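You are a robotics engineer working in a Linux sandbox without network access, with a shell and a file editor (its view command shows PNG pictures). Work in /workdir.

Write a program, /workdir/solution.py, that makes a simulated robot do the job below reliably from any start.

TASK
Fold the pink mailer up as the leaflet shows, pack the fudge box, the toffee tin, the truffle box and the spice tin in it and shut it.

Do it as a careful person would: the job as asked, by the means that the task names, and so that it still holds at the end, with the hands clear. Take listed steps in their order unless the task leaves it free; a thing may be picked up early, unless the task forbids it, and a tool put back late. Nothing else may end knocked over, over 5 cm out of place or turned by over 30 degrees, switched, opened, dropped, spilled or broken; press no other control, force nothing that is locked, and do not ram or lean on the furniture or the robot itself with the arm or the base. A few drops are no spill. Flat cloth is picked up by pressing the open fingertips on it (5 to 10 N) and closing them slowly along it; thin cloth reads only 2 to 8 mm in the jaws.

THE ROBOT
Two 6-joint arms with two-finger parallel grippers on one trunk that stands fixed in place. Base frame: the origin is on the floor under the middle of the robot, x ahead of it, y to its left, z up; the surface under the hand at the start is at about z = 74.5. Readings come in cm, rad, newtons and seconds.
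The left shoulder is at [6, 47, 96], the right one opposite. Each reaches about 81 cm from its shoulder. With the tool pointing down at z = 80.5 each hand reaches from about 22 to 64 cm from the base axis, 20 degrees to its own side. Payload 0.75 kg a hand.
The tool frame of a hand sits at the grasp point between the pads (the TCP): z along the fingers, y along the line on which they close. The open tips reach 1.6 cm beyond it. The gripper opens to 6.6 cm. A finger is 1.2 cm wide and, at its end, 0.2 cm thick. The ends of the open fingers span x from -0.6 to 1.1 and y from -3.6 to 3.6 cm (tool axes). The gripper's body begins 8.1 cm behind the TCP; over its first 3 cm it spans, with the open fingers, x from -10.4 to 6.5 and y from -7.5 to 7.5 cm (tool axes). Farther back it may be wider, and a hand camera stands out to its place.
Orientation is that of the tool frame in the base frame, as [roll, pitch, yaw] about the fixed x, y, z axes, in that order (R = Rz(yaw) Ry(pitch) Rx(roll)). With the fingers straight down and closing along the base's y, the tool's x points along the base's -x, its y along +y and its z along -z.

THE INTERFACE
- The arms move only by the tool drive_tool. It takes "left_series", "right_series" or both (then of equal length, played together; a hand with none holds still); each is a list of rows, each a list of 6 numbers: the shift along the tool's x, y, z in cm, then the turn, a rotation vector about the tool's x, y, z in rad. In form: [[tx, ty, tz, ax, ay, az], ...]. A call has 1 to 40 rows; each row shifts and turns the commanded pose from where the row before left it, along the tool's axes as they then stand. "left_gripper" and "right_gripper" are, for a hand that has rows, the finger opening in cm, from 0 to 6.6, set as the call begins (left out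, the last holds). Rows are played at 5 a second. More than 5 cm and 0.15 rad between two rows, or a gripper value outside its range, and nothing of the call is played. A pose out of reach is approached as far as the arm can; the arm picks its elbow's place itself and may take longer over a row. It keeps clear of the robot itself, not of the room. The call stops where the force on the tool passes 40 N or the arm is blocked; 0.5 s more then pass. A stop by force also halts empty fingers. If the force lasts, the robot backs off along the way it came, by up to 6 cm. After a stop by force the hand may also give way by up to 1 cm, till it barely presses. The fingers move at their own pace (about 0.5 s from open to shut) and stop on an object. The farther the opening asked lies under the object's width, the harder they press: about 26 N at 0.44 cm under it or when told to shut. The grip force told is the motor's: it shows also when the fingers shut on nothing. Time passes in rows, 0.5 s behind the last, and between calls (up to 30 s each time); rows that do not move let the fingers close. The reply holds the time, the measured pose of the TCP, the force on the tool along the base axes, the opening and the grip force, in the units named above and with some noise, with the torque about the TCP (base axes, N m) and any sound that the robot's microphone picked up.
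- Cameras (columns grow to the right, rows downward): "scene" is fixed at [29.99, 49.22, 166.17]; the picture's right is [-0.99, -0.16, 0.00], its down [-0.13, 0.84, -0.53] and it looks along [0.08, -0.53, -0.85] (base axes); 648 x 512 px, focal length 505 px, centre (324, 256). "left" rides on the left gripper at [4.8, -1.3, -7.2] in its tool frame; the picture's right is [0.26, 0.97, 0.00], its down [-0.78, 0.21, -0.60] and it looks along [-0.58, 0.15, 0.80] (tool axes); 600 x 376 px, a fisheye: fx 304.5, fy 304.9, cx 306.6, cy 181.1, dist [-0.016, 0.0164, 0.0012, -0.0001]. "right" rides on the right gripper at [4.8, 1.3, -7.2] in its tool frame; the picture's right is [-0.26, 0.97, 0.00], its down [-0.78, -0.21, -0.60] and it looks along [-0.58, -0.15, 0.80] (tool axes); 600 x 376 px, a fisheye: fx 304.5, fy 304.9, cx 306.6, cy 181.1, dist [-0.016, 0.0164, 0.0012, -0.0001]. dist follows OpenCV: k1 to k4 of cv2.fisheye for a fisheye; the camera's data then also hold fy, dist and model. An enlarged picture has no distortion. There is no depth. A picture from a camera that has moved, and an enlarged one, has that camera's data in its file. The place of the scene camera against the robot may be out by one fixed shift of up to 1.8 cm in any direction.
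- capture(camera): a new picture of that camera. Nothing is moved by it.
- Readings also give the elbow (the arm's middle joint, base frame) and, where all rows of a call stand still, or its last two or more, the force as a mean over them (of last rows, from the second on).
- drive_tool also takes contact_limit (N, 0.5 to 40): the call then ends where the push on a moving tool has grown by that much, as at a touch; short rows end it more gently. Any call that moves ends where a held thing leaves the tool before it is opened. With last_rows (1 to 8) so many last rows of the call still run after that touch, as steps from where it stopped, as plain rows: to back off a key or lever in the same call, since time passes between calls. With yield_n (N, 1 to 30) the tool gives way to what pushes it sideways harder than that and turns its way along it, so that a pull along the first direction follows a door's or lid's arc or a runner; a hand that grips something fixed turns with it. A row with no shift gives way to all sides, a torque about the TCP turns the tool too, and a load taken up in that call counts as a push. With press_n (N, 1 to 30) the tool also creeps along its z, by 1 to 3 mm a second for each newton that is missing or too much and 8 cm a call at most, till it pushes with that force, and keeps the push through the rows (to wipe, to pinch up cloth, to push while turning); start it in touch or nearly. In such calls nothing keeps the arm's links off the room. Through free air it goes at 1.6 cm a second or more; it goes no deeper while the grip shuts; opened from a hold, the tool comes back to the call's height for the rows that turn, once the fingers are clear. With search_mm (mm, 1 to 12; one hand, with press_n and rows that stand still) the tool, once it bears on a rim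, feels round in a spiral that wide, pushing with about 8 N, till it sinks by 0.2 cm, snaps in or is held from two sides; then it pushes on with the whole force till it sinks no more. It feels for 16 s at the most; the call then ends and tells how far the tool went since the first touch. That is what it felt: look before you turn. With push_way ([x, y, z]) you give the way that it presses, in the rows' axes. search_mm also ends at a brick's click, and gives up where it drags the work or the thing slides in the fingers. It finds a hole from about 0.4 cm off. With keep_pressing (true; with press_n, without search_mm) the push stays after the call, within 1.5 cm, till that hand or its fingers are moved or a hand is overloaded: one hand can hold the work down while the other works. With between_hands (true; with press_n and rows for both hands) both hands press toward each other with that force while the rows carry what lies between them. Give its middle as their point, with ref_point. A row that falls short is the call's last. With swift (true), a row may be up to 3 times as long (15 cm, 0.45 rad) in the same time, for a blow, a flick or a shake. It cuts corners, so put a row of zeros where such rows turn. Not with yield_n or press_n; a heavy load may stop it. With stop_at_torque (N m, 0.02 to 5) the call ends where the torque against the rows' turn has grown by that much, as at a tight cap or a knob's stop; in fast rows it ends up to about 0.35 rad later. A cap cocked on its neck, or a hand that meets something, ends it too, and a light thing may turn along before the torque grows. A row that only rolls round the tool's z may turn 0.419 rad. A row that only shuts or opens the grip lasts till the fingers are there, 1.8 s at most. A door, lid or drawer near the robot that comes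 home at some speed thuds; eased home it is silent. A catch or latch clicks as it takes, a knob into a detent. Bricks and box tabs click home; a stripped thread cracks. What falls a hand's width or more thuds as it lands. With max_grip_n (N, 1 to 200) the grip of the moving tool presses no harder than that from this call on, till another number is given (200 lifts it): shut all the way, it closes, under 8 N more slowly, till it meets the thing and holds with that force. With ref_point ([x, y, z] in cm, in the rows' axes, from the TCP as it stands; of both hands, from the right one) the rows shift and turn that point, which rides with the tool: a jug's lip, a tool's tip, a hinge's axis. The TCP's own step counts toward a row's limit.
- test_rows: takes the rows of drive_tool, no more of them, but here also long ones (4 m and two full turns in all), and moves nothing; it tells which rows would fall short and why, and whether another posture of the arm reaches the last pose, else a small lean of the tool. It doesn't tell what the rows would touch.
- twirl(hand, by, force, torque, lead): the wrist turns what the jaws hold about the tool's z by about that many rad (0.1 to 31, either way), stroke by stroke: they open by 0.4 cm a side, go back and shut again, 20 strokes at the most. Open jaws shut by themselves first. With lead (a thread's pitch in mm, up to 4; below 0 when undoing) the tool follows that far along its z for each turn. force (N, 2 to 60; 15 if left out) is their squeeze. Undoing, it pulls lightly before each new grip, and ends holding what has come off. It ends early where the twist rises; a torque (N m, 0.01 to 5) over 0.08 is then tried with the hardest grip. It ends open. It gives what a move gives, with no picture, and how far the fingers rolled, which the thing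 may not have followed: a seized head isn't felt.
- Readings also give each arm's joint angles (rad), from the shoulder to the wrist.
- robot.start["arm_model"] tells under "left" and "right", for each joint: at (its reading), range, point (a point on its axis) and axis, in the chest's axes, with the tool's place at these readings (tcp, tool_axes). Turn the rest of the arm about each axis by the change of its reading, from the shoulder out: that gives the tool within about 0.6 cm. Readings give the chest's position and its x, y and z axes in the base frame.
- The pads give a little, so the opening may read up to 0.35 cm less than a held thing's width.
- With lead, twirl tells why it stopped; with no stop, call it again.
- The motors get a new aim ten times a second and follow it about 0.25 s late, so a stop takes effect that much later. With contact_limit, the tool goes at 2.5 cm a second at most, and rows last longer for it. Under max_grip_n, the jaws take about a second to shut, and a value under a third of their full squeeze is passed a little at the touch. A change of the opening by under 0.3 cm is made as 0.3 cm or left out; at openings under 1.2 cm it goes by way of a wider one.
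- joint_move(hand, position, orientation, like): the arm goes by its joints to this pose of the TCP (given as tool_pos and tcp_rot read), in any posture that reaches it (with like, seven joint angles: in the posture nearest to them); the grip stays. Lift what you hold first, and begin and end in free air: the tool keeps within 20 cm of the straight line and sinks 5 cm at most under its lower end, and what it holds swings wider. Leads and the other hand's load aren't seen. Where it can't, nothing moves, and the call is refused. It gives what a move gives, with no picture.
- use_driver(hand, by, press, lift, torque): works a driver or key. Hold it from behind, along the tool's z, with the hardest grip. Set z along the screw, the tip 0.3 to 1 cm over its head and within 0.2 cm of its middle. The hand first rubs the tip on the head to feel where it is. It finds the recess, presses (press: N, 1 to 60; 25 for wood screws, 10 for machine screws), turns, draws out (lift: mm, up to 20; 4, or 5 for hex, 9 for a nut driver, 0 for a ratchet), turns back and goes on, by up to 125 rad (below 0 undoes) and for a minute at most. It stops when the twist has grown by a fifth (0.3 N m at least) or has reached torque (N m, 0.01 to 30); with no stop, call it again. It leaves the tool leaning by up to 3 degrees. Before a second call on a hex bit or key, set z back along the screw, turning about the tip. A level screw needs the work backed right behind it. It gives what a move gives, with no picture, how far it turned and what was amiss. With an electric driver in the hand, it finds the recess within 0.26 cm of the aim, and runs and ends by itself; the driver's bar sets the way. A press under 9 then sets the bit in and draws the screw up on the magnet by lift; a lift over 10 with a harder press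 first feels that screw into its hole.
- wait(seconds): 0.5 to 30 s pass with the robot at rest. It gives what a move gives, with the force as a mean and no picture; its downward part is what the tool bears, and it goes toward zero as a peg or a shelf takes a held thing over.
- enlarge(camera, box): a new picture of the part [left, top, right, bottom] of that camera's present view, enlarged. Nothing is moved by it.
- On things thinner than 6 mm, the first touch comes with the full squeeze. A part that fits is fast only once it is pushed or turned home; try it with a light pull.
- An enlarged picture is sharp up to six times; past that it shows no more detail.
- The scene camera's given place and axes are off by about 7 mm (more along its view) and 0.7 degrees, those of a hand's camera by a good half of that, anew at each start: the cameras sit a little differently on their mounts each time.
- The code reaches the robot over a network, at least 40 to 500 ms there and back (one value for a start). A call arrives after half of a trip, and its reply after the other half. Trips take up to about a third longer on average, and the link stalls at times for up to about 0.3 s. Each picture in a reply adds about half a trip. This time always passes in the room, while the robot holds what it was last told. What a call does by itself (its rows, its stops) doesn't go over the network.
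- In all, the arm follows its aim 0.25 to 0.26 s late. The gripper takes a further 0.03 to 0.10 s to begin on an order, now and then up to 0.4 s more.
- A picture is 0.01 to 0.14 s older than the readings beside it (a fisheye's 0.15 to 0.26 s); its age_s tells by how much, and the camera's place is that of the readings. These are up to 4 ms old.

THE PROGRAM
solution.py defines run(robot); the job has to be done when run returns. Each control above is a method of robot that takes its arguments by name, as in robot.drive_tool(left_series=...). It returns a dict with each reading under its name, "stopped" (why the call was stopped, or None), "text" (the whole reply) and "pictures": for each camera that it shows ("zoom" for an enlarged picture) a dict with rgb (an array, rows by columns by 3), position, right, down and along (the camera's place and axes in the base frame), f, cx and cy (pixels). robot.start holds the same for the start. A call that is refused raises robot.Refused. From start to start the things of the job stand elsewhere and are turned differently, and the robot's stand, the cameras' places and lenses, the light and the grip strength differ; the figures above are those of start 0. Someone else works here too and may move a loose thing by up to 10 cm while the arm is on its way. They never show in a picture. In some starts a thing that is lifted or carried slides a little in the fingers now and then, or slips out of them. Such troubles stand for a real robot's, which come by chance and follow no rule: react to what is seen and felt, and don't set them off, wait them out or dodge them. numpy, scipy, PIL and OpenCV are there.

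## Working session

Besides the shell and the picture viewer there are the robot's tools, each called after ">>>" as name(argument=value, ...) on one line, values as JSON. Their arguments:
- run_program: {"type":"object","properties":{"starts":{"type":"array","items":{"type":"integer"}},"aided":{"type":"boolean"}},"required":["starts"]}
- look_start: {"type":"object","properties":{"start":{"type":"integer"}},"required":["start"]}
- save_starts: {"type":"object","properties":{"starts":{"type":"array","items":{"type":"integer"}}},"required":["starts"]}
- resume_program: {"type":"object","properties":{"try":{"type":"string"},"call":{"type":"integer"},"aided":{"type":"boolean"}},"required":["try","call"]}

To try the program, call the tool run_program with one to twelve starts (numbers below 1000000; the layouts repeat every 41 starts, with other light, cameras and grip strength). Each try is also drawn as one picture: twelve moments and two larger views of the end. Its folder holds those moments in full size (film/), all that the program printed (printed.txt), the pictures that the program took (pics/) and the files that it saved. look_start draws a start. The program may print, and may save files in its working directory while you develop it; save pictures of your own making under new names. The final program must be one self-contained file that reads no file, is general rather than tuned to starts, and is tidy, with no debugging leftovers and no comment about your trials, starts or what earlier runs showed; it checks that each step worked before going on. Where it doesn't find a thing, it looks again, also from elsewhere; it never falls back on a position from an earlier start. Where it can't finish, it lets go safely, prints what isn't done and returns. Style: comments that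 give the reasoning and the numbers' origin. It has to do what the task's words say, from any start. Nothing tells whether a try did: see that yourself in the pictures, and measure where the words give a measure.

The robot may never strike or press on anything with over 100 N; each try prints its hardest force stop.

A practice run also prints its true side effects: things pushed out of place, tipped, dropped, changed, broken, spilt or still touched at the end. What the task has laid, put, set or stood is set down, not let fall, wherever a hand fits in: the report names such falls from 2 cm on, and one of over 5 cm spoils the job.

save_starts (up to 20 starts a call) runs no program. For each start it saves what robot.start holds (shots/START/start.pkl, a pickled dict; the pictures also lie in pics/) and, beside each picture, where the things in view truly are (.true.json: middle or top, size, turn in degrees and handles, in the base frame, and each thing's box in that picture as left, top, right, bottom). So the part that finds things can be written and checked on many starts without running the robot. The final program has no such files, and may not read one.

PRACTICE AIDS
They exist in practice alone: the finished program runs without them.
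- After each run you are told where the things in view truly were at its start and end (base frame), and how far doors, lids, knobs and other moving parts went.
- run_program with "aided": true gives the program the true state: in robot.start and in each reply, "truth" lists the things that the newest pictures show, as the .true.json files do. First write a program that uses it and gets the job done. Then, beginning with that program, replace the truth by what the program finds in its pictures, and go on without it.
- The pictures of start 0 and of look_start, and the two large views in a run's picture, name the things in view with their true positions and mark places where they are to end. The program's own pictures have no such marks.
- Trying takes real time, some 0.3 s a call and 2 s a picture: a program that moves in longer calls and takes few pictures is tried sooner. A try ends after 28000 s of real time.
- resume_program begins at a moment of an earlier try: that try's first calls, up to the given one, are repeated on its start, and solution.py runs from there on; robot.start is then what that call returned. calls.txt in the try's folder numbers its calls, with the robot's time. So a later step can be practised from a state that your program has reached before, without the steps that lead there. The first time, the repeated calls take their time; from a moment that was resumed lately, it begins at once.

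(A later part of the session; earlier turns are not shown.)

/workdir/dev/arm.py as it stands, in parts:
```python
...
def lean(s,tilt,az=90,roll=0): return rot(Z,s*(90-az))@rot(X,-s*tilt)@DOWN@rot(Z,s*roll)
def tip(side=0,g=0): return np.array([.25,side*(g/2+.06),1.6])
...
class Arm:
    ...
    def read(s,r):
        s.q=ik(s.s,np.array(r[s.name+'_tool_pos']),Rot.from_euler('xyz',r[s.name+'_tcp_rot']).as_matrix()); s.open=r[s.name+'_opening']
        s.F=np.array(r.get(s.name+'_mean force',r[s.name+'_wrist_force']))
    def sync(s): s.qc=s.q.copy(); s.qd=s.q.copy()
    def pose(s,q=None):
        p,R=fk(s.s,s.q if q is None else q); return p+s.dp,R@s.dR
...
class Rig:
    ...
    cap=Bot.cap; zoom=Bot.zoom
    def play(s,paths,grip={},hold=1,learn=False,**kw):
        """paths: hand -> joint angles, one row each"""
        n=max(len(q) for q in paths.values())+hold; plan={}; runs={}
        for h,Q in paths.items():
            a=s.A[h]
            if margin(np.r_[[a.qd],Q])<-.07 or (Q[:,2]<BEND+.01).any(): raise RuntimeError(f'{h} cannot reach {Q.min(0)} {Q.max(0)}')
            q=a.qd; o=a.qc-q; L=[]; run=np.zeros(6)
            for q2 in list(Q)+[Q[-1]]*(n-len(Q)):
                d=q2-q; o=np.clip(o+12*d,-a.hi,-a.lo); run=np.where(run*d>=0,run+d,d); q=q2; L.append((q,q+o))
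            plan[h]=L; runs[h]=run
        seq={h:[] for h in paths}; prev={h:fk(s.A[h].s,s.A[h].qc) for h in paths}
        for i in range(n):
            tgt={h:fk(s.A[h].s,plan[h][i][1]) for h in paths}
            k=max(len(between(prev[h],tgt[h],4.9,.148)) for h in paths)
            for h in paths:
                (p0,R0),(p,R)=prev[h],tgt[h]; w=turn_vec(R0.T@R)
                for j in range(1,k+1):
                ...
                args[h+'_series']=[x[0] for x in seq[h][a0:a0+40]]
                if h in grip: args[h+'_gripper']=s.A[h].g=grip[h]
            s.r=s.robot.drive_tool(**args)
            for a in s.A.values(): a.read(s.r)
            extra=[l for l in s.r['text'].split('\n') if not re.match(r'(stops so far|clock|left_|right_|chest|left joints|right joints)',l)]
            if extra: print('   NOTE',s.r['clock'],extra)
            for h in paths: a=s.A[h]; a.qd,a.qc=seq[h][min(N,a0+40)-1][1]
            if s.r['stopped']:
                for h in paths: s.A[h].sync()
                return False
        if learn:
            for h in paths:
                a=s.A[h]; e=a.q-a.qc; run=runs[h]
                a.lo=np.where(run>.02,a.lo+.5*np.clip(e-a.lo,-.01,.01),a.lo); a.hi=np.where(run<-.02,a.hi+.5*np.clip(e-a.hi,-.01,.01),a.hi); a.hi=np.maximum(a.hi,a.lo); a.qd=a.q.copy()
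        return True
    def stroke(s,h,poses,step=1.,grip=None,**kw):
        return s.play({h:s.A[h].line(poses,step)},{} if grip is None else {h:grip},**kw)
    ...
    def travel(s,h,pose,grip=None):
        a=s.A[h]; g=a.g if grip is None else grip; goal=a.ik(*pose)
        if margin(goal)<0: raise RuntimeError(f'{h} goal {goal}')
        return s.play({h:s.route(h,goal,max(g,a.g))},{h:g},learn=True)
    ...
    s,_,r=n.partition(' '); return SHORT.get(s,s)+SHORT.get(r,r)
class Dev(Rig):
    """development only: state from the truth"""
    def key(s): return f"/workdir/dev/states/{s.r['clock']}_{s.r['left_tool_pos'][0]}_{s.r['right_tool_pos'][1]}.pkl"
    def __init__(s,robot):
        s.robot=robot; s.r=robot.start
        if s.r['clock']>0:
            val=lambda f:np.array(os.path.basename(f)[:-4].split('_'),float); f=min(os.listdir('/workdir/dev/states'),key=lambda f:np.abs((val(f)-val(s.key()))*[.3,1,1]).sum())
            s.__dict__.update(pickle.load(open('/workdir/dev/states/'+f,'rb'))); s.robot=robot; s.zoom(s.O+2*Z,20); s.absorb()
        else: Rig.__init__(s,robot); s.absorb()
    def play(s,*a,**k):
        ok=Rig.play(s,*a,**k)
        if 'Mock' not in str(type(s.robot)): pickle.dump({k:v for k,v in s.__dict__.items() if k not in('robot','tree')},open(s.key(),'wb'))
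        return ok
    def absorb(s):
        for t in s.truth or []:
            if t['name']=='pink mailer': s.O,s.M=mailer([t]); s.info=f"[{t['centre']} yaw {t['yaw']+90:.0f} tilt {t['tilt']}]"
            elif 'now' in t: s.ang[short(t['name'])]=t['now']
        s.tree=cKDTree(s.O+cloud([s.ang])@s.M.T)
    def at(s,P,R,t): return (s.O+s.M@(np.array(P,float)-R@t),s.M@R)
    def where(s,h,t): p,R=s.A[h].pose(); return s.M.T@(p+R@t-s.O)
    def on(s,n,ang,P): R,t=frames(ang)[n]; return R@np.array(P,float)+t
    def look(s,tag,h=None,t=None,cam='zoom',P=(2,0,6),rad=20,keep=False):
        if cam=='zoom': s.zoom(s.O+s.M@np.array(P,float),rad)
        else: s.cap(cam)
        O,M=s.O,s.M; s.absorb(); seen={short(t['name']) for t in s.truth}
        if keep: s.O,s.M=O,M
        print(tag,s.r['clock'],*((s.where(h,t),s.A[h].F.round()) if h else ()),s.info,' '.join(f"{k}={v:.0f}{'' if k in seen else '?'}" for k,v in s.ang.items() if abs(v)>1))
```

View /workdir/start0/pics/000_scene.png

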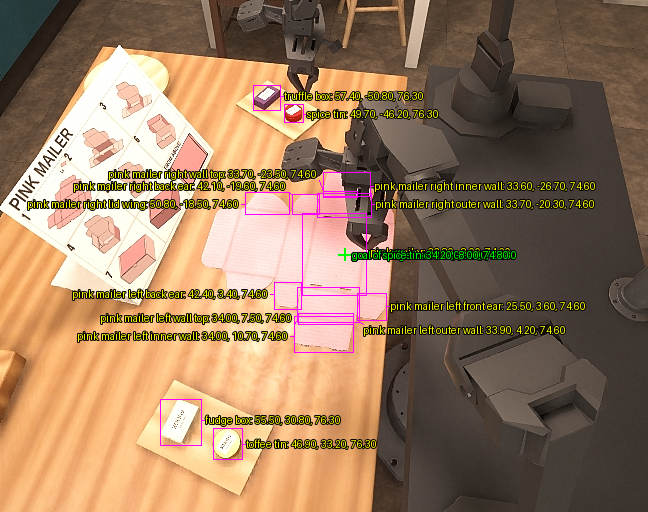

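```bash
cd /workdir; cat > solution.py <<'EOF'
import sys; sys.path.insert(0,'/workdir/dev')
from arm import *
def run(robot):
    b=Dev(robot); at=b.at; L,Rt=b.A['left'],b.A['right']; t=tip(0,0)
    def look(tag): b.look(tag,'left',t,P=(7,9,4),rad=7,keep=True)
    Rl=lean(1,52,90,0); bw=b.ang['BW']
    pt=lambda a,v=12.7,w=-.4:b.on('LBE',{'BW':bw,'LBE':a},(9.3,v,w))
    b.travel('left',at(pt(0,17,-.9),Rl,t),grip=0); b.stroke('left',[at(pt(0,12.7,-1.2),Rl,t)]); look('under')
    last=0
    for top in (45,70,95,125,160):
        b.stroke('left',[at(pt(a),Rl,t) for a in np.linspace(last,top,8)],1.); look(('at',top))
        last=min(top-40,25)
        b.stroke('left',[at(pt(a),Rl,t) for a in np.linspace(top,last,8)],1.); look('back')
EOF
tools/py tools/dry.py t34.6
```

```text
under 39.6 [ 7.08 12.41  3.07] [ 8. -7. -7.] [[32.8, -2.1, 74.6] yaw 0 tilt 0] BW=87? LID=22
('at', 45) 42.2 [ 3.49 11.73  4.56] [ 8. -7. -7.] [[32.8, -2.1, 74.6] yaw 0 tilt 0] BW=87? LID=22
back 44.8 [ 6.12 12.66  3.17] [ 8. -7. -7.] [[32.8, -2.1, 74.6] yaw 0 tilt 0] BW=87? LID=22
('at', 70) 47.4 [ 2.76 10.27  4.9 ] [ 8. -7. -7.] [[32.8, -2.1, 74.6] yaw 0 tilt 0] BW=87? LID=22
back 50.0 [ 4.84 12.5   3.27] [ 8. -7. -7.] [[32.8, -2.1, 74.6] yaw 0 tilt 0] BW=87? LID=22
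('at', 95) 52.6 [2.01 8.93 3.4 ] [ 8. -7. -7.] [[32.8, -2.1, 74.6] yaw 0 tilt 0] BW=87? LID=22
back 55.2 [ 4.84 12.5   3.27] [ 8. -7. -7.] [[32.8, -2.1, 74.6] yaw 0 tilt 0] BW=87? LID=22
('at', 125) 57.8 [2.36 7.05 3.34] [ 8. -7. -7.] [[32.8, -2.1, 74.6] yaw 0 tilt 0] BW=87? LID=22
back 60.4 [ 4.84 12.5   3.27] [ 8. -7. -7.] [[32.8, -2.1, 74.6] yaw 0 tilt 0] BW=87? LID=22
('at', 160) 64.4 [4.22 5.65 3.22] [ 8. -7. -7.] [[32.8, -2.1, 74.6] yaw 0 tilt 0] BW=87? LID=22
back 68.4 [ 4.84 12.5   3.27] [ 8. -7. -7.] [[32.8, -2.1, 74.6] yaw 0 tilt 0] BW=87? LID=22
dry ok 68.4
```

```bash
cd /workdir; sed -i "s/bw=b.ang\['BW'\]/bw=b.ang['BW']=43.3; b.ang['LID']=9; b.truth=None; b.absorb()/" solution.py; tools/py tools/dry.py t34.6 | tail -3
```

```text
('at', 160) 64.2 [6.93 5.44 3.23] [ 8. -7. -7.] [[32.8, -2.1, 74.6] yaw 0 tilt 0] BW=43? LID=22
back 68.2 [ 7.61 12.52  2.79] [ 8. -7. -7.] [[32.8, -2.1, 74.6] yaw 0 tilt 0] BW=43? LID=22
dry ok 68.2
```

>>> resume_program(try="021_start5", call=24, aided=true)

```text
start 5: the program ran to its end; ended at 71 s after 24 calls; force stops 0; side effects: gift is still touched; picture: runs/026_start5/film.png
truly, at the start (base frame, cm): pink mailer middle [33.4, -2.4, 74.6], turned -93.0 degrees; fudge box middle [41.5, 40.4, 76.3], turned 143.0 degrees; pink mailer inside top [33.8, -2.4, 74.8], turned -93.0 degrees; toffee tin middle [35.6, 33.6, 76.3], turned 132.0 degrees; truffle box middle [34.4, -45.9, 76.3], turned 6.0 degrees; spice tin middle [34.0, -36.9, 76.3], turned -5.0 degrees; pink mailer left outer wall middle [34.2, 9.8, 74.6], turned to -0.0 degrees (shut 90.0, open 0.0); pink mailer left wall top middle [34.4, 13.1, 74.6], turned to 0.0 degrees (shut 90.0, open 0.0); pink mailer left inner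 wall middle [34.6, 16.2, 74.6], turned to 0.0 degrees (shut 90.0, open 0.0); pink mailer left front ear middle [25.7, 9.6, 74.6], turned to -0.0 degrees (shut 90.0, open 0.0); pink mailer left back ear middle [42.5, 8.6, 74.6], turned to 0.0 degrees (shut 90.0, open 0.0); pink mailer right inner wall middle [32.3, -21.0, 74.6], turned to 0.0 degrees (shut 90.0, open 0.0); pink mailer right wall top middle [32.5, -17.8, 74.6], turned to 0.0 degrees (shut 90.0, open 0.0); pink mailer front wall middle [24.9, -1.9, 74.6], turned to 0.0 degrees (shut 90.0, open 0.0); pink mailer back wall middle [42.0, -2.9, 74.6], turned to -0.0 degrees (shut 90.0, open 0.0); pink mailer right outer wall middle [32.7, -14.6, 74.6], turned to -0.0 degrees (shut 90.0, open 0.0)
truly, at the end (base frame, cm): pink mailer middle [32.9, -2.2, 74.6], turned -90.0 degrees; fudge box middle [41.5, 40.4, 76.3], turned 143.0 degrees; pink mailer inside top [33.3, -2.2, 74.8], turned -90.0 degrees; toffee tin middle [35.6, 33.6, 76.3], turned 132.0 degrees; truffle box middle [34.4, -45.9, 76.3], turned 6.0 degrees; spice tin middle [34.0, -36.9, 76.3], turned -5.0 degrees; pink mailer left back ear middle [39.5, 7.2, 78.2], turned to 78.2 degrees (shut 90.0, open 0.0); pink mailer right outer wall middle [32.8, -14.4, 74.7], turned to 0.0 degrees (shut 90.0, open 0.0); pink mailer right front ear middle [24.3, -13.6, 74.7], turned to 0.0 degrees (shut 90.0, open 0.0); pink mailer right wall top middle [32.7, -17.7, 74.7], turned to -0.0 degrees (shut 90.0, open 0.0); pink mailer left wall top middle [33.0, 13.3, 74.7], turned to -0.0 degrees (shut 90.0, open 0.0); pink mailer left outer wall middle [33.0, 10.1, 74.7], turned to 0.0 degrees (shut 90.0, open 0.0); pink mailer left lid wing middle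 [47.3, 8.0, 81.9], turned to 0.3 degrees (shut 90.0, open 0.0); pink mailer left inner wall middle [33.0, 16.5, 74.7], turned to -0.0 degrees (shut 90.0, open 0.0); pink mailer front wall middle [24.3, -2.1, 74.7], turned to 0.1 degrees (shut 90.0, open 0.0); pink mailer right inner wall middle [32.7, -20.9, 74.7], turned to -0.0 degrees (shut 90.0, open 0.0)
truly, parts that move: pink mailer left outer wall turns from 90 (shut) to 0 (open) degrees: -0 at the start, -0 to -0 on the way, 0 at the end; pink mailer left wall top turns from 90 (shut) to 0 (open) degrees: 0 at the start, 0 to 0 on the way, -0 at the end; pink mailer left inner wall turns from 90 (shut) to 0 (open) degrees: 0 at the start, 0 to 0 on the way, -0 at the end; pink mailer left front ear turns from 90 (shut) to 0 (open) degrees: -0 at the start, -0 to -0 on the way, -0 at the end; pink mailer left back ear turns from 90 (shut) to 0 (open) degrees: 0 at the start, -3.3 to 148.7 on the way, 78.2 at the end; pink mailer right inner wall turns from 90 (shut) to 0 (open) degrees: 0 at the start, 0 to 0 on the way, -0 at the end; pink mailer right wall top turns from 90 (shut) to 0 (open) degrees: 0 at the start, 0 to 0 on the way, -0 at the end; pink mailer front wall turns from 90 (shut) to 0 (open) degrees: 0 at the start, 0 to 0.1 on the way, 0.1 at the end
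under 39.6 [ 9.68 13.13  1.67] [-8. 12.  7.] [[32.9, -2.2, 74.6] yaw 0 tilt 0] BW=43? LID=9? LBE=-3
('at', 45) 42.4 [ 6.71 12.12  4.37] [ 10.  -4. -10.] [[32.9, -2.2, 74.6] yaw 0 tilt 0] BW=43? LID=9? LBE=39
back 45.2 [ 8.43 12.69  2.63] [-10.   6.   6.] [[32.9, -2.2, 74.6] yaw 0 tilt 0] BW=43? LID=9? LBE=19
('at', 70) 48.0 [ 6.13 10.77  5.27] [-1.  2. -8.] [[32.9, -2.2, 74.6] yaw 0 tilt 0] BW=43? LID=9? LBE=62
back 50.8 [ 7.52 12.49  3.58] [-10.   4.   6.] [[32.9, -2.2, 74.6] yaw 0 tilt 0] BW=43? LID=9? LBE=31
('at', 95) 53.6 [5.81 9.05 5.52] [-9.  8.  4.] [[32.9, -2.2, 74.6] yaw 0 tilt 0] BW=43? LID=9? LBE=84
back 56.4 [ 7.48 12.47  3.54] [-9.  4.  6.] [[32.9, -2.2, 74.6] yaw 0 tilt 0] BW=43? LID=9? LBE=42
('at', 125) 59.4 [5.96 7.33 5.15] [-9.  8.  5.] [[32.9, -2.2, 74.6] yaw 0 tilt 0] BW=40 LID=9? LBE=112
back 62.2 [ 7.43 12.55  3.54] [-10.   6.   6.] [[32.9, -2.2, 74.6] yaw 0 tilt 0] BW=40? LID=9? LBE=57
('at', 160) 66.4 [7.06 5.7  3.99] [-10.   9.   6.] [[32.9, -2.2, 74.6] yaw 0 tilt 0] BW=35 LID=10 LBE=149
back 70.6 [ 7.57 12.47  3.49] [-10.   4.   6.] [[32.9, -2.2, 74.6] yaw 0 tilt 0] BW=35? LID=10? LBE=78
```

```bash
cd /workdir; cat runs/025_start5/printed.txt; ls runs/025_start5/pics | head -40; cat tools/mont.py
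```

```text
down 39.8 [ 0.47 22.29  0.39] [-16.  14.  21.] [[32.8, -2.1, 74.6] yaw 0 tilt 0] BW=43? LID=22?
in 42.6 [-1.63 20.85  0.43] [ 6.  2. -6.] [[32.7, -2.1, 74.6] yaw 1 tilt 0] BW=43? LID=22?
(0, 0, 0) 43.9 [-1.56 20.74  0.65] [ 12.   1. -10.] [[32.7, -2.1, 74.6] yaw 1 tilt 0] BW=43? LID=22? LOW=1
(1, 1, 1) 45.1 [-1.47 19.82  1.76] [ 0.  2. -8.] [[32.7, -2.1, 74.6] yaw 1 tilt 0] BW=43? LID=22?
(3, 3, 3) 46.3 [-1.49 19.76  2.54] [-2.  2. -8.] [[32.7, -2.1, 74.6] yaw 1 tilt 0] BW=43? LID=22?
(6, 6, 6) 47.6 [-1.62 19.6   3.71] [-0.  2. -7.] [[32.7, -2.1, 74.6] yaw 1 tilt 0] BW=43? LID=22?
(9, 9, 9) 48.8 [-1.63 19.26  4.76] [-0.  2. -7.] [[32.7, -2.1, 74.6] yaw 1 tilt 0] BW=43? LID=22?
(10, 13, 13) 50.0 [-1.86 18.87  5.6 ] [-1.  1. -8.] [[32.7, -2.1, 74.6] yaw 1 tilt 0] BW=43? LID=22?
(10, 17, 17) 51.3 [-1.86 18.41  6.15] [-1.  2. -8.] [[32.7, -2.1, 74.6] yaw 1 tilt 0] BW=43? LID=22?
(10, 21, 21) 52.5 [-1.99 18.03  6.33] [-8.  9.  2.] [[32.7, -2.1, 74.6] yaw 1 tilt 0] BW=43? LID=22?
off 55.5 [ 0.   21.77  0.85] [-8.  6.  5.] [[32.7, -2.1, 74.6] yaw 1 tilt 0] BW=43? LID=22?
under 57.5 [-0.01 19.29  0.84] [-7.  6.  6.] [[32.7, -2.1, 74.6] yaw 1 tilt 0] BW=43? LID=22?
(20, 20, 20) 59.5 [-0.08 17.42  5.83] [ 8. -7. -8.] [[32.7, -2.1, 74.6] yaw 1 tilt 0] BW=43? LID=22?
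(45, 20, 20) 61.3 [ 0.09 14.39  8.85] [-1.  2. -7.] [[32.7, -2.1, 74.6] yaw 1 tilt 0] BW=43? LID=22?
(70, 20, 20) 63.1 [-0.02 10.56  9.78] [-8.  9.  2.] [[32.7, -2.1, 74.6] yaw 1 tilt 0] BW=43 LID=22?
(90, 25, 25) 65.0 [0.01 6.6  9.32] [-7.  9.  3.] [[32.7, -2.1, 74.6] yaw 1 tilt 0] BW=43 LID=22?
(95, 45, 45) 66.8 [0.1  4.68 6.69] [-6.  9.  4.] [[32.7, -2.1, 74.6] yaw 1 tilt 0] BW=43 LID=10
(95, 60, 60) 68.5 [0.02 5.12 4.6 ] [ 1. -2.  4.] [[32.7, -2.1, 74.6] yaw 1 tilt 0] BW=43 LID=10?
off 72.5 [-0.03 21.13 11.98] [ 9. -6. -5.] [[32.7, -2.1, 74.6] yaw 1 tilt 0] BW=43 LID=10?
032_zoom.json
032_zoom.png
036_zoom.json
036_zoom.png
038_zoom.json
038_zoom.png
041_zoom.json
041_zoom.png
043_zoom.json
043_zoom.png
045_zoom.json
045_zoom.png
047_zoom.json
047_zoom.png
050_zoom.json
050_zoom.png
052_zoom.json
052_zoom.png
054_zoom.json
054_zoom.png
056_zoom.json
056_zoom.png
059_zoom.json
059_zoom.png
061_zoom.json
061_zoom.png
063_zoom.json
063_zoom.png
066_zoom.json
066_zoom.png
068_zoom.json
068_zoom.png
070_zoom.json
070_zoom.png
073_zoom.json
073_zoom.png
075_zoom.json
075_zoom.png
078_zoom.json
078_zoom.png
import sys, cv2, numpy as np, glob, os
# usage: mont.py run cols scale patterns...   (run: 'last' or number)
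run=sys.argv[1]; cols=int(sys.argv[2]); sc=float(sys.argv[3])
ds=sorted(glob.glob('/workdir/runs/*'))
d=ds[-1] if run=='last' else [x for x in ds if os.path.basename(x).startswith(run)][-1]
fs=[]
for p in sys.argv[4:]: fs+=sorted(glob.glob(f'{d}/pics/{p}*.png')) or sorted(glob.glob(f'{d}/{p}*.png'))
ims=[]
for f in fs:
    a=cv2.imread(f); a=cv2.resize(a,None,fx=sc,fy=sc,interpolation=cv2.INTER_AREA if sc<1 else cv2.INTER_CUBIC)
    cv2.putText(a,os.path.basename(f)[:-4],(3,14),0,.5,(0,255,0),1); ims.append(a)
rows=[]
for k in range(0,len(ims),cols):
    r=ims[k:k+cols]; h=max(a.shape[0] for a in r)
    rows.append(np.hstack([np.pad(a,((0,h-a.shape[0]),(0,0),(0,0))) for a in r]))
w=max(r.shape[1] for r in rows)
cv2.imwrite('/workdir/pics/a.png',np.vstack([np.pad(r,((0,0),(0,w-r.shape[1]),(0,0))) for r in rows]))
print(d,len(ims))
```

```bash
cd /workdir; cat > solution.py <<'EOF'
import sys; sys.path.insert(0,'/workdir/dev')
from arm import *
def run(robot):
    b=Dev(robot); at=b.at; L,Rt=b.A['left'],b.A['right']; t=tip(1,6.6); b.ang['BW']=43; b.ang['LID']=9
    def look(tag): b.look((tag,L.open,b.r['left_gripper_force']),'left',tip(1,L.open),P=(0,17,1),rad=6,keep=True)
    Rl=lean(1,25,90,0); C=np.array([0,21.4,0])
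    S=C+[.6,.9,0]
    b.travel('left',at(S+4*Z,Rl,t)); b.stroke('left',[at(S+1.5*Z,Rl,t)],1); look('above')
    b.stroke('left',[at(S-1*Z,Rl,t)],.25,contact_limit=10); look('down')
    Q=L.qc-np.outer(np.linspace(0,.05,6),np.eye(6)[0])
    b.play({'left':Q}); look('in'); C=b.where('left',t)
    b.play({'left':L.qd[None]},{'left':0},hold=3,max_grip_n=4); look('squeeze')
    p,R=L.pose(L.qd)
    for z in (.5,1,2,3,4):
        b.stroke('left',[(p+z*Z,R)],.4,hold=0); look(z)
EOF
tools/py tools/dry.py t34.6 | tail -1
```

```text
dry ok 53.0
```

>>> resume_program(try="021_start5", call=24, aided=true)

```text
start 5: the program ran to its end; ended at 59 s after 20 calls; force stops 0; side effects: gift is still touched; picture: runs/027_start5/film.png
truly, at the start (base frame, cm): pink mailer middle [33.4, -2.4, 74.6], turned -93.0 degrees; fudge box middle [41.5, 40.4, 76.3], turned 143.0 degrees; pink mailer inside top [33.8, -2.4, 74.8], turned -93.0 degrees; toffee tin middle [35.6, 33.6, 76.3], turned 132.0 degrees; truffle box middle [34.4, -45.9, 76.3], turned 6.0 degrees; spice tin middle [34.0, -36.9, 76.3], turned -5.0 degrees; pink mailer left outer wall middle [34.2, 9.8, 74.6], turned to -0.0 degrees (shut 90.0, open 0.0); pink mailer left wall top middle [34.4, 13.1, 74.6], turned to 0.0 degrees (shut 90.0, open 0.0); pink mailer left inner wall middle [34.6, 16.2, 74.6], turned to 0.0 degrees (shut 90.0, open 0.0); pink mailer left front ear middle [25.7, 9.6, 74.6], turned to -0.0 degrees (shut 90.0, open 0.0); pink mailer left back ear middle [42.5, 8.6, 74.6], turned to 0.0 degrees (shut 90.0, open 0.0); pink mailer right inner wall middle [32.3, -21.0, 74.6], turned to 0.0 degrees (shut 90.0, open 0.0); pink mailer right wall top middle [32.5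, -17.8, 74.6], turned to 0.0 degrees (shut 90.0, open 0.0); pink mailer front wall middle [24.9, -1.9, 74.6], turned to 0.0 degrees (shut 90.0, open 0.0); pink mailer back wall middle [42.0, -2.9, 74.6], turned to -0.0 degrees (shut 90.0, open 0.0); pink mailer right outer wall middle [32.7, -14.6, 74.6], turned to -0.0 degrees (shut 90.0, open 0.0)
truly, at the end (base frame, cm): pink mailer middle [33.0, -2.7, 74.6], turned -90.0 degrees; fudge box middle [41.5, 40.4, 76.3], turned 143.0 degrees; pink mailer inside top [33.4, -2.7, 74.8], turned -90.0 degrees; toffee tin middle [35.6, 33.6, 76.3], turned 132.0 degrees; truffle box middle [34.4, -45.9, 76.3], turned 6.0 degrees; spice tin middle [34.0, -36.9, 76.3], turned -5.0 degrees; pink mailer right outer wall middle [32.9, -14.9, 74.7], turned to 0.0 degrees (shut 90.0, open 0.0); pink mailer right front ear middle [24.5, -14.1, 74.7], turned to 0.0 degrees (shut 90.0, open 0.0); pink mailer left inner wall middle [33.1, 16.0, 74.7], turned to 0.2 degrees (shut 90.0, open 0.0); pink mailer left wall top middle [33.1, 12.8, 74.7], turned to 0.0 degrees (shut 90.0, open 0.0); pink mailer right wall top middle [32.9, -18.2, 74.7], turned to -0.0 degrees (shut 90.0, open 0.0); pink mailer front wall middle [24.4, -2.6, 74.7], turned to 0.1 degrees (shut 90.0, open 0.0); pink mailer left outer wall middle [33.0, 9.6, 74.6], turned to -0.0 degrees (shut 90.0, open 0.0); pink mailer right back ear middle [40.6, -14.2, 76.5], turned to 0.0 degrees (shut 90.0, open 0.0); pink mailer right inner wall middle [32.9, -21.4, 74.7], turned to -0.0 degrees (shut 90.0, open 0.0); pink mailer left front ear middle [24.6, 8.8, 74.7], turned to 0.0 degrees (shut 90.0, open 0.0)
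truly, parts that move: pink mailer left outer wall turns from 90 (shut) to 0 (open) degrees: -0 at the start, -0 to -0 on the way, -0 at the end; pink mailer left wall top turns from 90 (shut) to 0 (open) degrees: 0 at the start, 0 to 0 on the way, 0 at the end; pink mailer left inner wall turns from 90 (shut) to 0 (open) degrees: 0 at the start, 0 to 0.2 on the way, 0.2 at the end; pink mailer left front ear turns from 90 (shut) to 0 (open) degrees: -0 at the start, -0 to -0 on the way, 0 at the end; pink mailer left back ear turns from 90 (shut) to 0 (open) degrees: 0 at the start, 0 to 0 on the way, 0 at the end; pink mailer right inner wall turns from 90 (shut) to 0 (open) degrees: 0 at the start, 0 to 0 on the way, -0 at the end; pink mailer right wall top turns from 90 (shut) to 0 (open) degrees: 0 at the start, 0 to 0 on the way, -0 at the end; pink mailer front wall turns from 90 (shut) to 0 (open) degrees: 0 at the start, 0 to 0.1 on the way, 0.1 at the end
('above', 6.61, 0.1) 40.1 [ 0.29 22.34  1.51] [ 3. -2.  5.] [[32.8, -2.1, 74.6] yaw 0 tilt 0] BW=43? LID=9?
   NOTE 42.7 ["stopped in row 8 (left hand): the force on the tool changed by as much as was asked; the commanded pose now lies on the row's line, as far along as the tool got"]
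('down', 6.55, 0.1) 42.7 [ 0.19 22.4   0.12] [ 1. -0.  2.] [[32.8, -2.1, 74.6] yaw 0 tilt 0] BW=43? LID=9?
('in', 6.61, 0.1) 45.2 [-0.81 21.42  0.13] [4. 6. 4.] [[32.8, -2.1, 74.7] yaw 0 tilt 0] BW=43? LID=9?
('squeeze', 0.0, 20.4) 51.2 [-1.44 18.    1.51] [-1.  2.  1.] [[33.0, -2.7, 74.6] yaw 0 tilt 0] BW=43? LID=9?
(0.5, 0.0, 20.4) 52.5 [-1.37 17.98  2.32] [ 4. -5. -7.] [[33.0, -2.7, 74.6] yaw 0 tilt 0] BW=43? LID=9?
(1, 0.0, 20.2) 53.9 [-1.39 18.    2.83] [ 2. -3. -8.] [[33.0, -2.7, 74.6] yaw 0 tilt 0] BW=43? LID=9?
(2, 0.0, 20.2) 55.5 [-1.27 18.01  3.75] [-2. -1. -8.] [[33.0, -2.7, 74.6] yaw 0 tilt 0] BW=43? LID=9?
(3, 0.0, 20.4) 57.1 [-1.26 17.97  4.7 ] [-2.  1. -8.] [[33.0, -2.7, 74.6] yaw 0 tilt 0] BW=43? LID=9?
(4, 0.0, 20.5) 58.8 [-1.28 18.    5.75] [-1.  2. -9.] [[33.0, -2.7, 74.6] yaw 0 tilt 0] BW=43? LID=9?
```

```bash
cd /workdir; ls runs/027_start5/pics | grep png | tr '\n' ' '; cat runs/027_start5/calls.txt | tail -22 | cut -c1-150
```

```text
032_zoom.png 036_zoom.png 038_zoom.png 041_zoom.png 044_zoom.png 046_zoom.png 048_zoom.png 050_zoom.png 053_zoom.png 055_zoom.png 23 32.0 s enlarge
24 34.6 s drive_tool
25 34.8 s enlarge
26 38.6 s drive_tool
27 40.1 s drive_tool
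28 40.3 s enlarge
29 42.7 s drive_tool
30 42.9 s enlarge
31 45.2 s drive_tool
32 45.4 s enlarge
33 51.2 s drive_tool
34 51.4 s enlarge
35 52.5 s drive_tool
36 52.7 s enlarge
37 53.9 s drive_tool
38 54.1 s enlarge
39 55.5 s drive_tool
40 55.7 s enlarge
41 57.1 s drive_tool
42 57.4 s enlarge
43 58.8 s drive_tool
44 59.0 s enlarge
```

```bash
cd /workdir; python3 - <<'EOF'
import cv2,numpy as np
ims=[cv2.imread(f'runs/027_start5/pics/{n}_zoom.png') for n in('038','041','044')]
print(ims[0].shape)
cv2.imwrite('pics/a.png',np.hstack([cv2.resize(a,None,fx=.8,fy=.8) for a in ims]))
EOF
```

```text
(512, 648, 3)
```

View /workdir/pics/a.png

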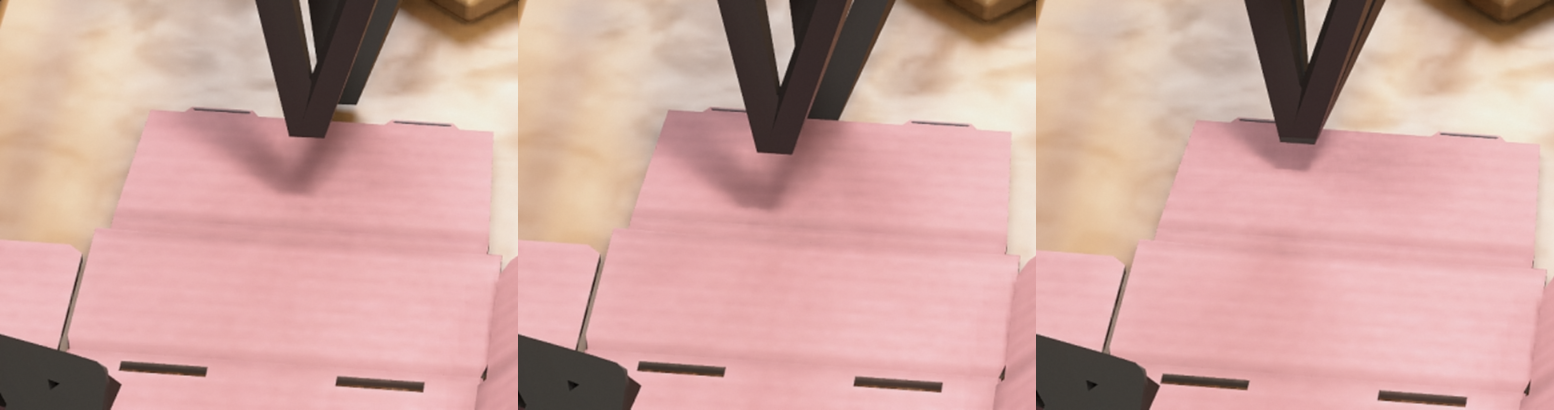

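```bash
cd /workdir; sed -i 's/f"{k}={v:.0f}{/f"{k}={v:.{s.digits}f}{/; s/if abs(v)>1))/if abs(v)>10**-s.digits*1.5))/; s/^class Dev(Rig):/class Dev(Rig):\n    digits=0/' dev/arm.py; cat > solution.py <<'EOF'
import sys; sys.path.insert(0,'/workdir/dev')
from arm import *
def run(robot):
    b=Dev(robot); at=b.at; L,Rt=b.A['left'],b.A['right']; t=tip(1,6.6); b.ang['BW']=0; b.ang['LID']=0; b.digits=1
    def look(tag): b.look((tag,b.where('right',tip()),Rt.F.round()),'left',tip(1,L.open),P=(0,17,1),rad=6,keep=True)
    Rl=lean(1,39,90,0); C=np.array([0,21.4,0]); E=np.eye(6)
    S=C+[.9,.9,0]
    b.travel('left',at(S+4*Z,Rl,t)); b.stroke('left',[at(S+1.5*Z,Rl,t)],1); look('above')
    b.stroke('left',[at(S-1*Z,Rl,t)],.25,contact_limit=10); look('down')
    q=L.qc+.012*E[1]; b.play({'left':q[None]}); look('press')
    for i in range(4):
        q=q-.02*E[0]; b.play({'left':q[None]}); look('in')
    for i in range(12):
        q=q-(.005 if i<8 else .015)*E[1]; b.play({'left':q[None]},hold=0); look('up')
EOF
tools/py tools/dry.py t34.6 | tail -1
```

```text
dry ok 60.0
```

>>> resume_program(try="021_start5", call=24, aided=true)

```text
start 5: the program ran to its end; ended at 63 s after 40 calls; force stops 0; side effects: gift is still touched; picture: runs/028_start5/film.png
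truly, at the start (base frame, cm): pink mailer middle [33.4, -2.4, 74.6], turned -93.0 degrees; fudge box middle [41.5, 40.4, 76.3], turned 143.0 degrees; pink mailer inside top [33.8, -2.4, 74.8], turned -93.0 degrees; toffee tin middle [35.6, 33.6, 76.3], turned 132.0 degrees; truffle box middle [34.4, -45.9, 76.3], turned 6.0 degrees; spice tin middle [34.0, -36.9, 76.3], turned -5.0 degrees; pink mailer left outer wall middle [34.2, 9.8, 74.6], turned to -0.0 degrees (shut 90.0, open 0.0); pink mailer left wall top middle [34.4, 13.1, 74.6], turned to 0.0 degrees (shut 90.0, open 0.0); pink mailer left inner wall middle [34.6, 16.2, 74.6], turned to 0.0 degrees (shut 90.0, open 0.0); pink mailer left front ear middle [25.7, 9.6, 74.6], turned to -0.0 degrees (shut 90.0, open 0.0); pink mailer left back ear middle [42.5, 8.6, 74.6], turned to 0.0 degrees (shut 90.0, open 0.0); pink mailer right inner wall middle [32.3, -21.0, 74.6], turned to 0.0 degrees (shut 90.0, open 0.0); pink mailer right wall top middle [32.5, -17.8, 74.6], turned to 0.0 degrees (shut 90.0, open 0.0); pink mailer front wall middle [24.9, -1.9, 74.6], turned to 0.0 degrees (shut 90.0, open 0.0); pink mailer back wall middle [42.0, -2.9, 74.6], turned to -0.0 degrees (shut 90.0, open 0.0); pink mailer right outer wall middle [32.7, -14.6, 74.6], turned to -0.0 degrees (shut 90.0, open 0.0)
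truly, at the end (base frame, cm): pink mailer middle [32.8, -2.6, 74.6], turned -89.0 degrees; fudge box middle [41.5, 40.4, 76.3], turned 143.0 degrees; pink mailer inside top [33.2, -2.6, 74.8], turned -89.0 degrees; toffee tin middle [35.6, 33.6, 76.3], turned 132.0 degrees; truffle box middle [34.4, -45.9, 76.3], turned 6.0 degrees; spice tin middle [34.0, -36.9, 76.3], turned -5.0 degrees; pink mailer right outer wall middle [33.1, -14.8, 74.7], turned to 0.0 degrees (shut 90.0, open 0.0); pink mailer right front ear middle [24.7, -14.3, 74.7], turned to 0.0 degrees (shut 90.0, open 0.0); pink mailer left inner wall middle [32.3, 16.1, 74.7], turned to 0.0 degrees (shut 90.0, open 0.0); pink mailer left wall top middle [32.4, 12.9, 74.7], turned to -0.0 degrees (shut 90.0, open 0.0); pink mailer right wall top middle [33.2, -18.1, 74.7], turned to -0.0 degrees (shut 90.0, open 0.0); pink mailer front wall middle [24.3, -2.8, 74.7], turned to 0.1 degrees (shut 90.0, open 0.0); pink mailer left outer wall middle [32.5, 9.7, 74.7], turned to 0.0 degrees (shut 90.0, open 0.0); pink mailer right back ear middle [40.7, -13.9, 76.5], turned to 0.0 degrees (shut 90.0, open 0.0); pink mailer right inner wall middle [33.2, -21.2, 74.7], turned to -0.0 degrees (shut 90.0, open 0.0); pink mailer left back ear middle [40.2, 9.1, 76.5], turned to 0.0 degrees (shut 90.0, open 0.0)
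truly, parts that move: pink mailer left outer wall turns from 90 (shut) to 0 (open) degrees: -0 at the start, -0 to -0 on the way, 0 at the end; pink mailer left wall top turns from 90 (shut) to 0 (open) degrees: 0 at the start, 0 to 0 on the way, -0 at the end; pink mailer left inner wall turns from 90 (shut) to 0 (open) degrees: 0 at the start, 0 to 0 on the way, 0 at the end; pink mailer left front ear turns from 90 (shut) to 0 (open) degrees: -0 at the start, -0 to -0 on the way, 0 at the end; pink mailer left back ear turns from 90 (shut) to 0 (open) degrees: 0 at the start, 0 to 0 on the way, 0 at the end; pink mailer right inner wall turns from 90 (shut) to 0 (open) degrees: 0 at the start, 0 to 0 on the way, -0 at the end; pink mailer right wall top turns from 90 (shut) to 0 (open) degrees: 0 at the start, 0 to 0 on the way, -0 at the end; pink mailer front wall turns from 90 (shut) to 0 (open) degrees: 0 at the start, 0 to 0.1 on the way, 0.1 at the end
rray([2., 3., 1.])) 41.1 [ 0.55 22.38  0.86] [ 4. -3. -4.] [[32.8, -2.1, 74.6] yaw 0 tilt 0] LWG=0.3?
('press', array([-3.44, -6.66,  0.36]), array([2., 2., 2.])) 42.6 [ 0.57 22.38  0.66] [ 3. -0.  4.] [[32.8, -2.1, 74.6] yaw 0 tilt 0] LWG=0.3?
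('in', array([-3.44, -6.66,  0.36]), array([1., 2., 1.])) 44.0 [-0.16 21.77  0.56] [ 4. -1.  3.] [[32.8, -2.1, 74.6] yaw 0 tilt 0] LWG=0.3?
('in', array([-3.44, -6.66,  0.36]), array([1., 2., 1.])) 45.5 [-0.78 21.31  0.54] [-1.  1.  3.] [[32.8, -2.1, 74.6] yaw 0 tilt 0] LWG=0.3?
('in', array([-3.45, -6.66,  0.36]), array([1., 2., 1.])) 46.8 [-1.34 20.9   0.52] [-2.  3.  4.] [[32.8, -2.1, 74.6] yaw 0 tilt 0] LWG=0.3?
('in', array([-3.44, -6.66,  0.36]), array([-1.,  0.,  3.])) 48.2 [-1.8  20.6   0.44] [-2.  6.  4.] [[32.8, -2.4, 74.6] yaw 1 tilt 0] LWG=0.3?
('up', array([-3.44, -6.67,  0.36]), array([1., 1., 2.])) 49.4 [-1.74 20.19  0.95] [ 3. -2. -8.] [[32.8, -2.6, 74.6] yaw 1 tilt 0] LWG=0.3?
('up', array([-3.44, -6.67,  0.36]), array([1., 1., 2.])) 50.6 [-1.72 20.16  1.12] [ 4. -1. -8.] [[32.8, -2.6, 74.6] yaw 1 tilt 0] LWG=0.3?
('up', array([-3.44, -6.67,  0.36]), array([1., 1., 1.])) 51.9 [-1.64 20.1   1.34] [ 1. -1. -8.] [[32.8, -2.6, 74.6] yaw 1 tilt 0] LWG=0.3?
('up', array([-3.44, -6.67,  0.36]), array([1., 0., 1.])) 53.1 [-1.47 19.95  1.61] [ 7. -4. -8.] [[32.8, -2.6, 74.6] yaw 1 tilt 0] LWG=0.3?
('up', array([-3.44, -6.67,  0.36]), array([ 1., -0.,  1.])) 54.3 [-1.47 19.97  1.7 ] [ 2. -2. -9.] [[32.8, -2.6, 74.6] yaw 1 tilt 0] LWG=0.3?
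('up', array([-3.44, -6.67,  0.36]), array([0., 0., 1.])) 55.5 [-1.36 19.88  1.87] [ 3. -4. -7.] [[32.8, -2.6, 74.6] yaw 1 tilt 0] LWG=0.3?
('up', array([-3.44, -6.67,  0.36]), array([0., 1., 1.])) 56.8 [-1.34 19.87  2.01] [ 2. -1. -9.] [[32.8, -2.6, 74.6] yaw 1 tilt 0] LWG=0.3?
('up', array([-3.44, -6.67,  0.36]), array([ 2., -0.,  1.])) 58.0 [-1.21 19.81  2.24] [ 4. -3. -8.] [[32.8, -2.6, 74.6] yaw 1 tilt 0] LWG=0.3?
('up', array([-3.44, -6.67,  0.36]), array([1., 0., 2.])) 59.3 [-1.07 19.7   2.74] [ 1. -1. -7.] [[32.8, -2.6, 74.6] yaw 1 tilt 0] LWG=0.3?
('up', array([-3.43, -6.67,  0.36]), array([-0.,  0.,  1.])) 60.5 [-0.69 19.43  3.44] [ 4. -4. -6.] [[32.8, -2.6, 74.6] yaw 1 tilt 0] LWG=0.3?
('up', array([-3.43, -6.67,  0.36]), array([ 1., -0.,  1.])) 61.7 [-0.57 19.37  3.92] [ 0. -2. -8.] [[32.8, -2.6, 74.6] yaw 1 tilt 0] LWG=0.3?
('up', array([-3.43, -6.67,  0.36]), array([1., 1., 1.])) 62.9 [-0.34 19.22  4.46] [ 3. -4. -7.] [[32.8, -2.6, 74.6] yaw 1 tilt 0] LWG=0.3?
```

```bash
cd /workdir; cat runs/021_start5/printed.txt | cut -c1-200; ls runs/021_start5; head -c 1500 runs/028_start5/printed.txt
```

```text
up 13.1 [19.99  8.71  7.79] [18. -4. -3.] [[32.9, -2.2, 74.6] yaw 0 tilt 0] BW=8 LID=27
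off 17.0 [24.23  8.14  0.22] [-18.  12.   5.] [[32.9, -2.2, 74.6] yaw 0 tilt 0] LID=6
under 18.8 [22.72  7.53 -0.02] [ 22. -12.  -6.] [[32.9, -2.2, 74.6] yaw -1 tilt 0] LID=7
5 20.6 [22.53  6.54  1.02] [ 19. -11.  -8.] [[32.9, -2.2, 74.6] yaw -1 tilt 0] BW=2 LID=11
15 22.4 [21.43  6.34  5.44] [ 18. -10. -10.] [[32.9, -2.2, 74.6] yaw -1 tilt 0] BW=9 LID=20
30 24.2 [19.39  6.04  9.43] [16. -9. -9.] [[32.9, -2.2, 74.7] yaw 0 tilt 0] BW=20 LID=26
50 26.2 [15.1   6.35 13.84] [14. -8. -8.] [[32.8, -2.1, 74.7] yaw 0 tilt 0] BW=41 LID=26
70 28.2 [ 9.75  6.56 16.52] [11. -8. -7.] [[32.8, -2.1, 74.6] yaw 0 tilt 0] BW=64 LID=25
90 30.2 [ 3.94  6.42 17.11] [ 9. -9. -6.] [[32.8, -2.1, 74.6] yaw 0 tilt 0] BW=87 LID=23
103 31.8 [ 0.19  6.35 16.46] [ 8. -9. -6.] [[32.8, -2.1, 74.6] yaw 0 tilt 0] BW=87? LID=22
off 34.6 [ 4.04 16.32 17.97] [ 8. -7. -7.] [[32.8, -2.1, 74.6] yaw 0 tilt 0] BW=43 LID=22?
calls.txt
film
film.png
pics
printed.txt
solution.py
('above', array([-3.54, -6.72,  0.31]), array([-0.,  2., 24.])) 39.4 [ 0.71 22.36  1.6 ] [ 3. -1.  5.] [[32.8, -2.1, 74.6] yaw 0 tilt 0] LWG=0.3?
   NOTE 41.1 ["stopped in row 4 (left hand): the force on the tool changed by as much as was asked; the commanded pose now lies on the row's line, as far along as the tool got"]
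('down', array([-3.45, -6.66,  0.35]), array([2., 3., 1.])) 41.1 [ 0.55 22.38  0.86] [ 4. -3. -4.] [[32.8, -2.1, 74.6] yaw 0 tilt 0] LWG=0.3?
('press', array([-3.44, -6.66,  0.36]), array([2., 2., 2.])) 42.6 [ 0.57 22.38  0.66] [ 3. -0.  4.] [[32.8, -2.1, 74.6] yaw 0 tilt 0] LWG=0.3?
('in', array([-3.44, -6.66,  0.36]), array([1., 2., 1.])) 44.0 [-0.16 21.77  0.56] [ 4. -1.  3.] [[32.8, -2.1, 74.6] yaw 0 tilt 0] LWG=0.3?
('in', array([-3.44, -6.66,  0.36]), array([1., 2., 1.])) 45.5 [-0.78 21.31  0.54] [-1.  1.  3.] [[32.8, -2.1, 74.6] yaw 0 tilt 0] LWG=0.3?
('in', array([-3.45, -6.66,  0.36]), array([1., 2., 1.])) 46.8 [-1.34 20.9   0.52] [-2.  3.  4.] [[32.8, -2.1, 74.6] yaw 0 tilt 0] LWG=0.3?
('in', array([-3.44, -6.66,  0.36]), array([-1.,  0.,  3.])) 48.2 [-1.8  20.6   0.44] [-2.  6.  4.] [[32.8, -2.4, 74.6] yaw 1 tilt 0] LWG=0.3?
('up', array([-3.44, -6.67,  0.36]), array([1., 1., 2.])) 49.4 [-1.74 20.19  0.95] [ 3. -2. -8.] [[32.8, -2.6, 74.6] yaw 1 tilt 0] LWG=0.3?
('up', array([-3.44, -6.67,  0.36]), array([1., 1., 2.])) 50.6 [-1.72 20.16  1.12] [ 4. -1. -8.] [[32.8, -2.6, 74.6] yaw 1 tilt 0] LWG=0.3?
('up', array([-3.44, -6.67,  0.36]), array([1., # Notes (dev only)
```

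```bash
cd /workdir; python3 - <<'EOF'
s=open('dev/arm.py').read()
s=s.replace("def play(s,paths,grip={},hold=1,learn=False,**kw):","def play(s,paths,grip={},hold=1,learn=False,raw=False,**kw):")
s=s.replace("q=q2; L.append((q,q+o))","q=q2; L.append((q,q if raw else q+o))")
s=s.replace("""                for h in paths: s.A[h].sync()
                return False
""","""                for a in s.A.values(): a.sync()
                return False
        if raw:
            for h in paths: s.A[h].qd=s.A[h].q.copy()
""")
open('dev/arm.py','w').write(s)
EOF
cat > solution.py <<'EOF'
import sys; sys.path.insert(0,'/workdir/dev')
from arm import *
def run(robot):
    b=Dev(robot); at=b.at; L,Rt=b.A['left'],b.A['right']; t=tip(1,6.6); b.ang['BW']=0; b.ang['LID']=0; b.digits=1
    def look(tag): b.look(f"{tag} {(L.q-L.qc)*1e3//1} {Rt.F[2]:.0f}",'left',tip(1,L.open),P=(0,17,1),rad=6,keep=True)
    Rl=lean(1,39,90,0); C=np.array([0,21.4,0]); E=np.eye(6)
    S=C+[.9,.9,0]
    b.travel('left',at(S+4*Z,Rl,t)); b.stroke('left',[at(S+1*Z,Rl,t)],1); look('above')
    q=L.qc.copy()
    for i in range(5):
        q=q+.007*E[1]; b.play({'left':q[None]},raw=True,hold=0); look('down')
    for i in range(3):
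        q=q-.03*E[0]; b.play({'left':q+np.outer([.02,.01,0],E[0])},raw=True,hold=0); look('in')
    for i in range(12):
        d=-(.01 if i<8 else .02)*E[1]-.002*E[0]; b.play({'left':q+np.outer([.5,1],d)},raw=True,hold=0); q=q+d; look('up')
EOF
tools/py tools/dry.py t34.6 | tail -1
```

```text
dry ok 62.8
```

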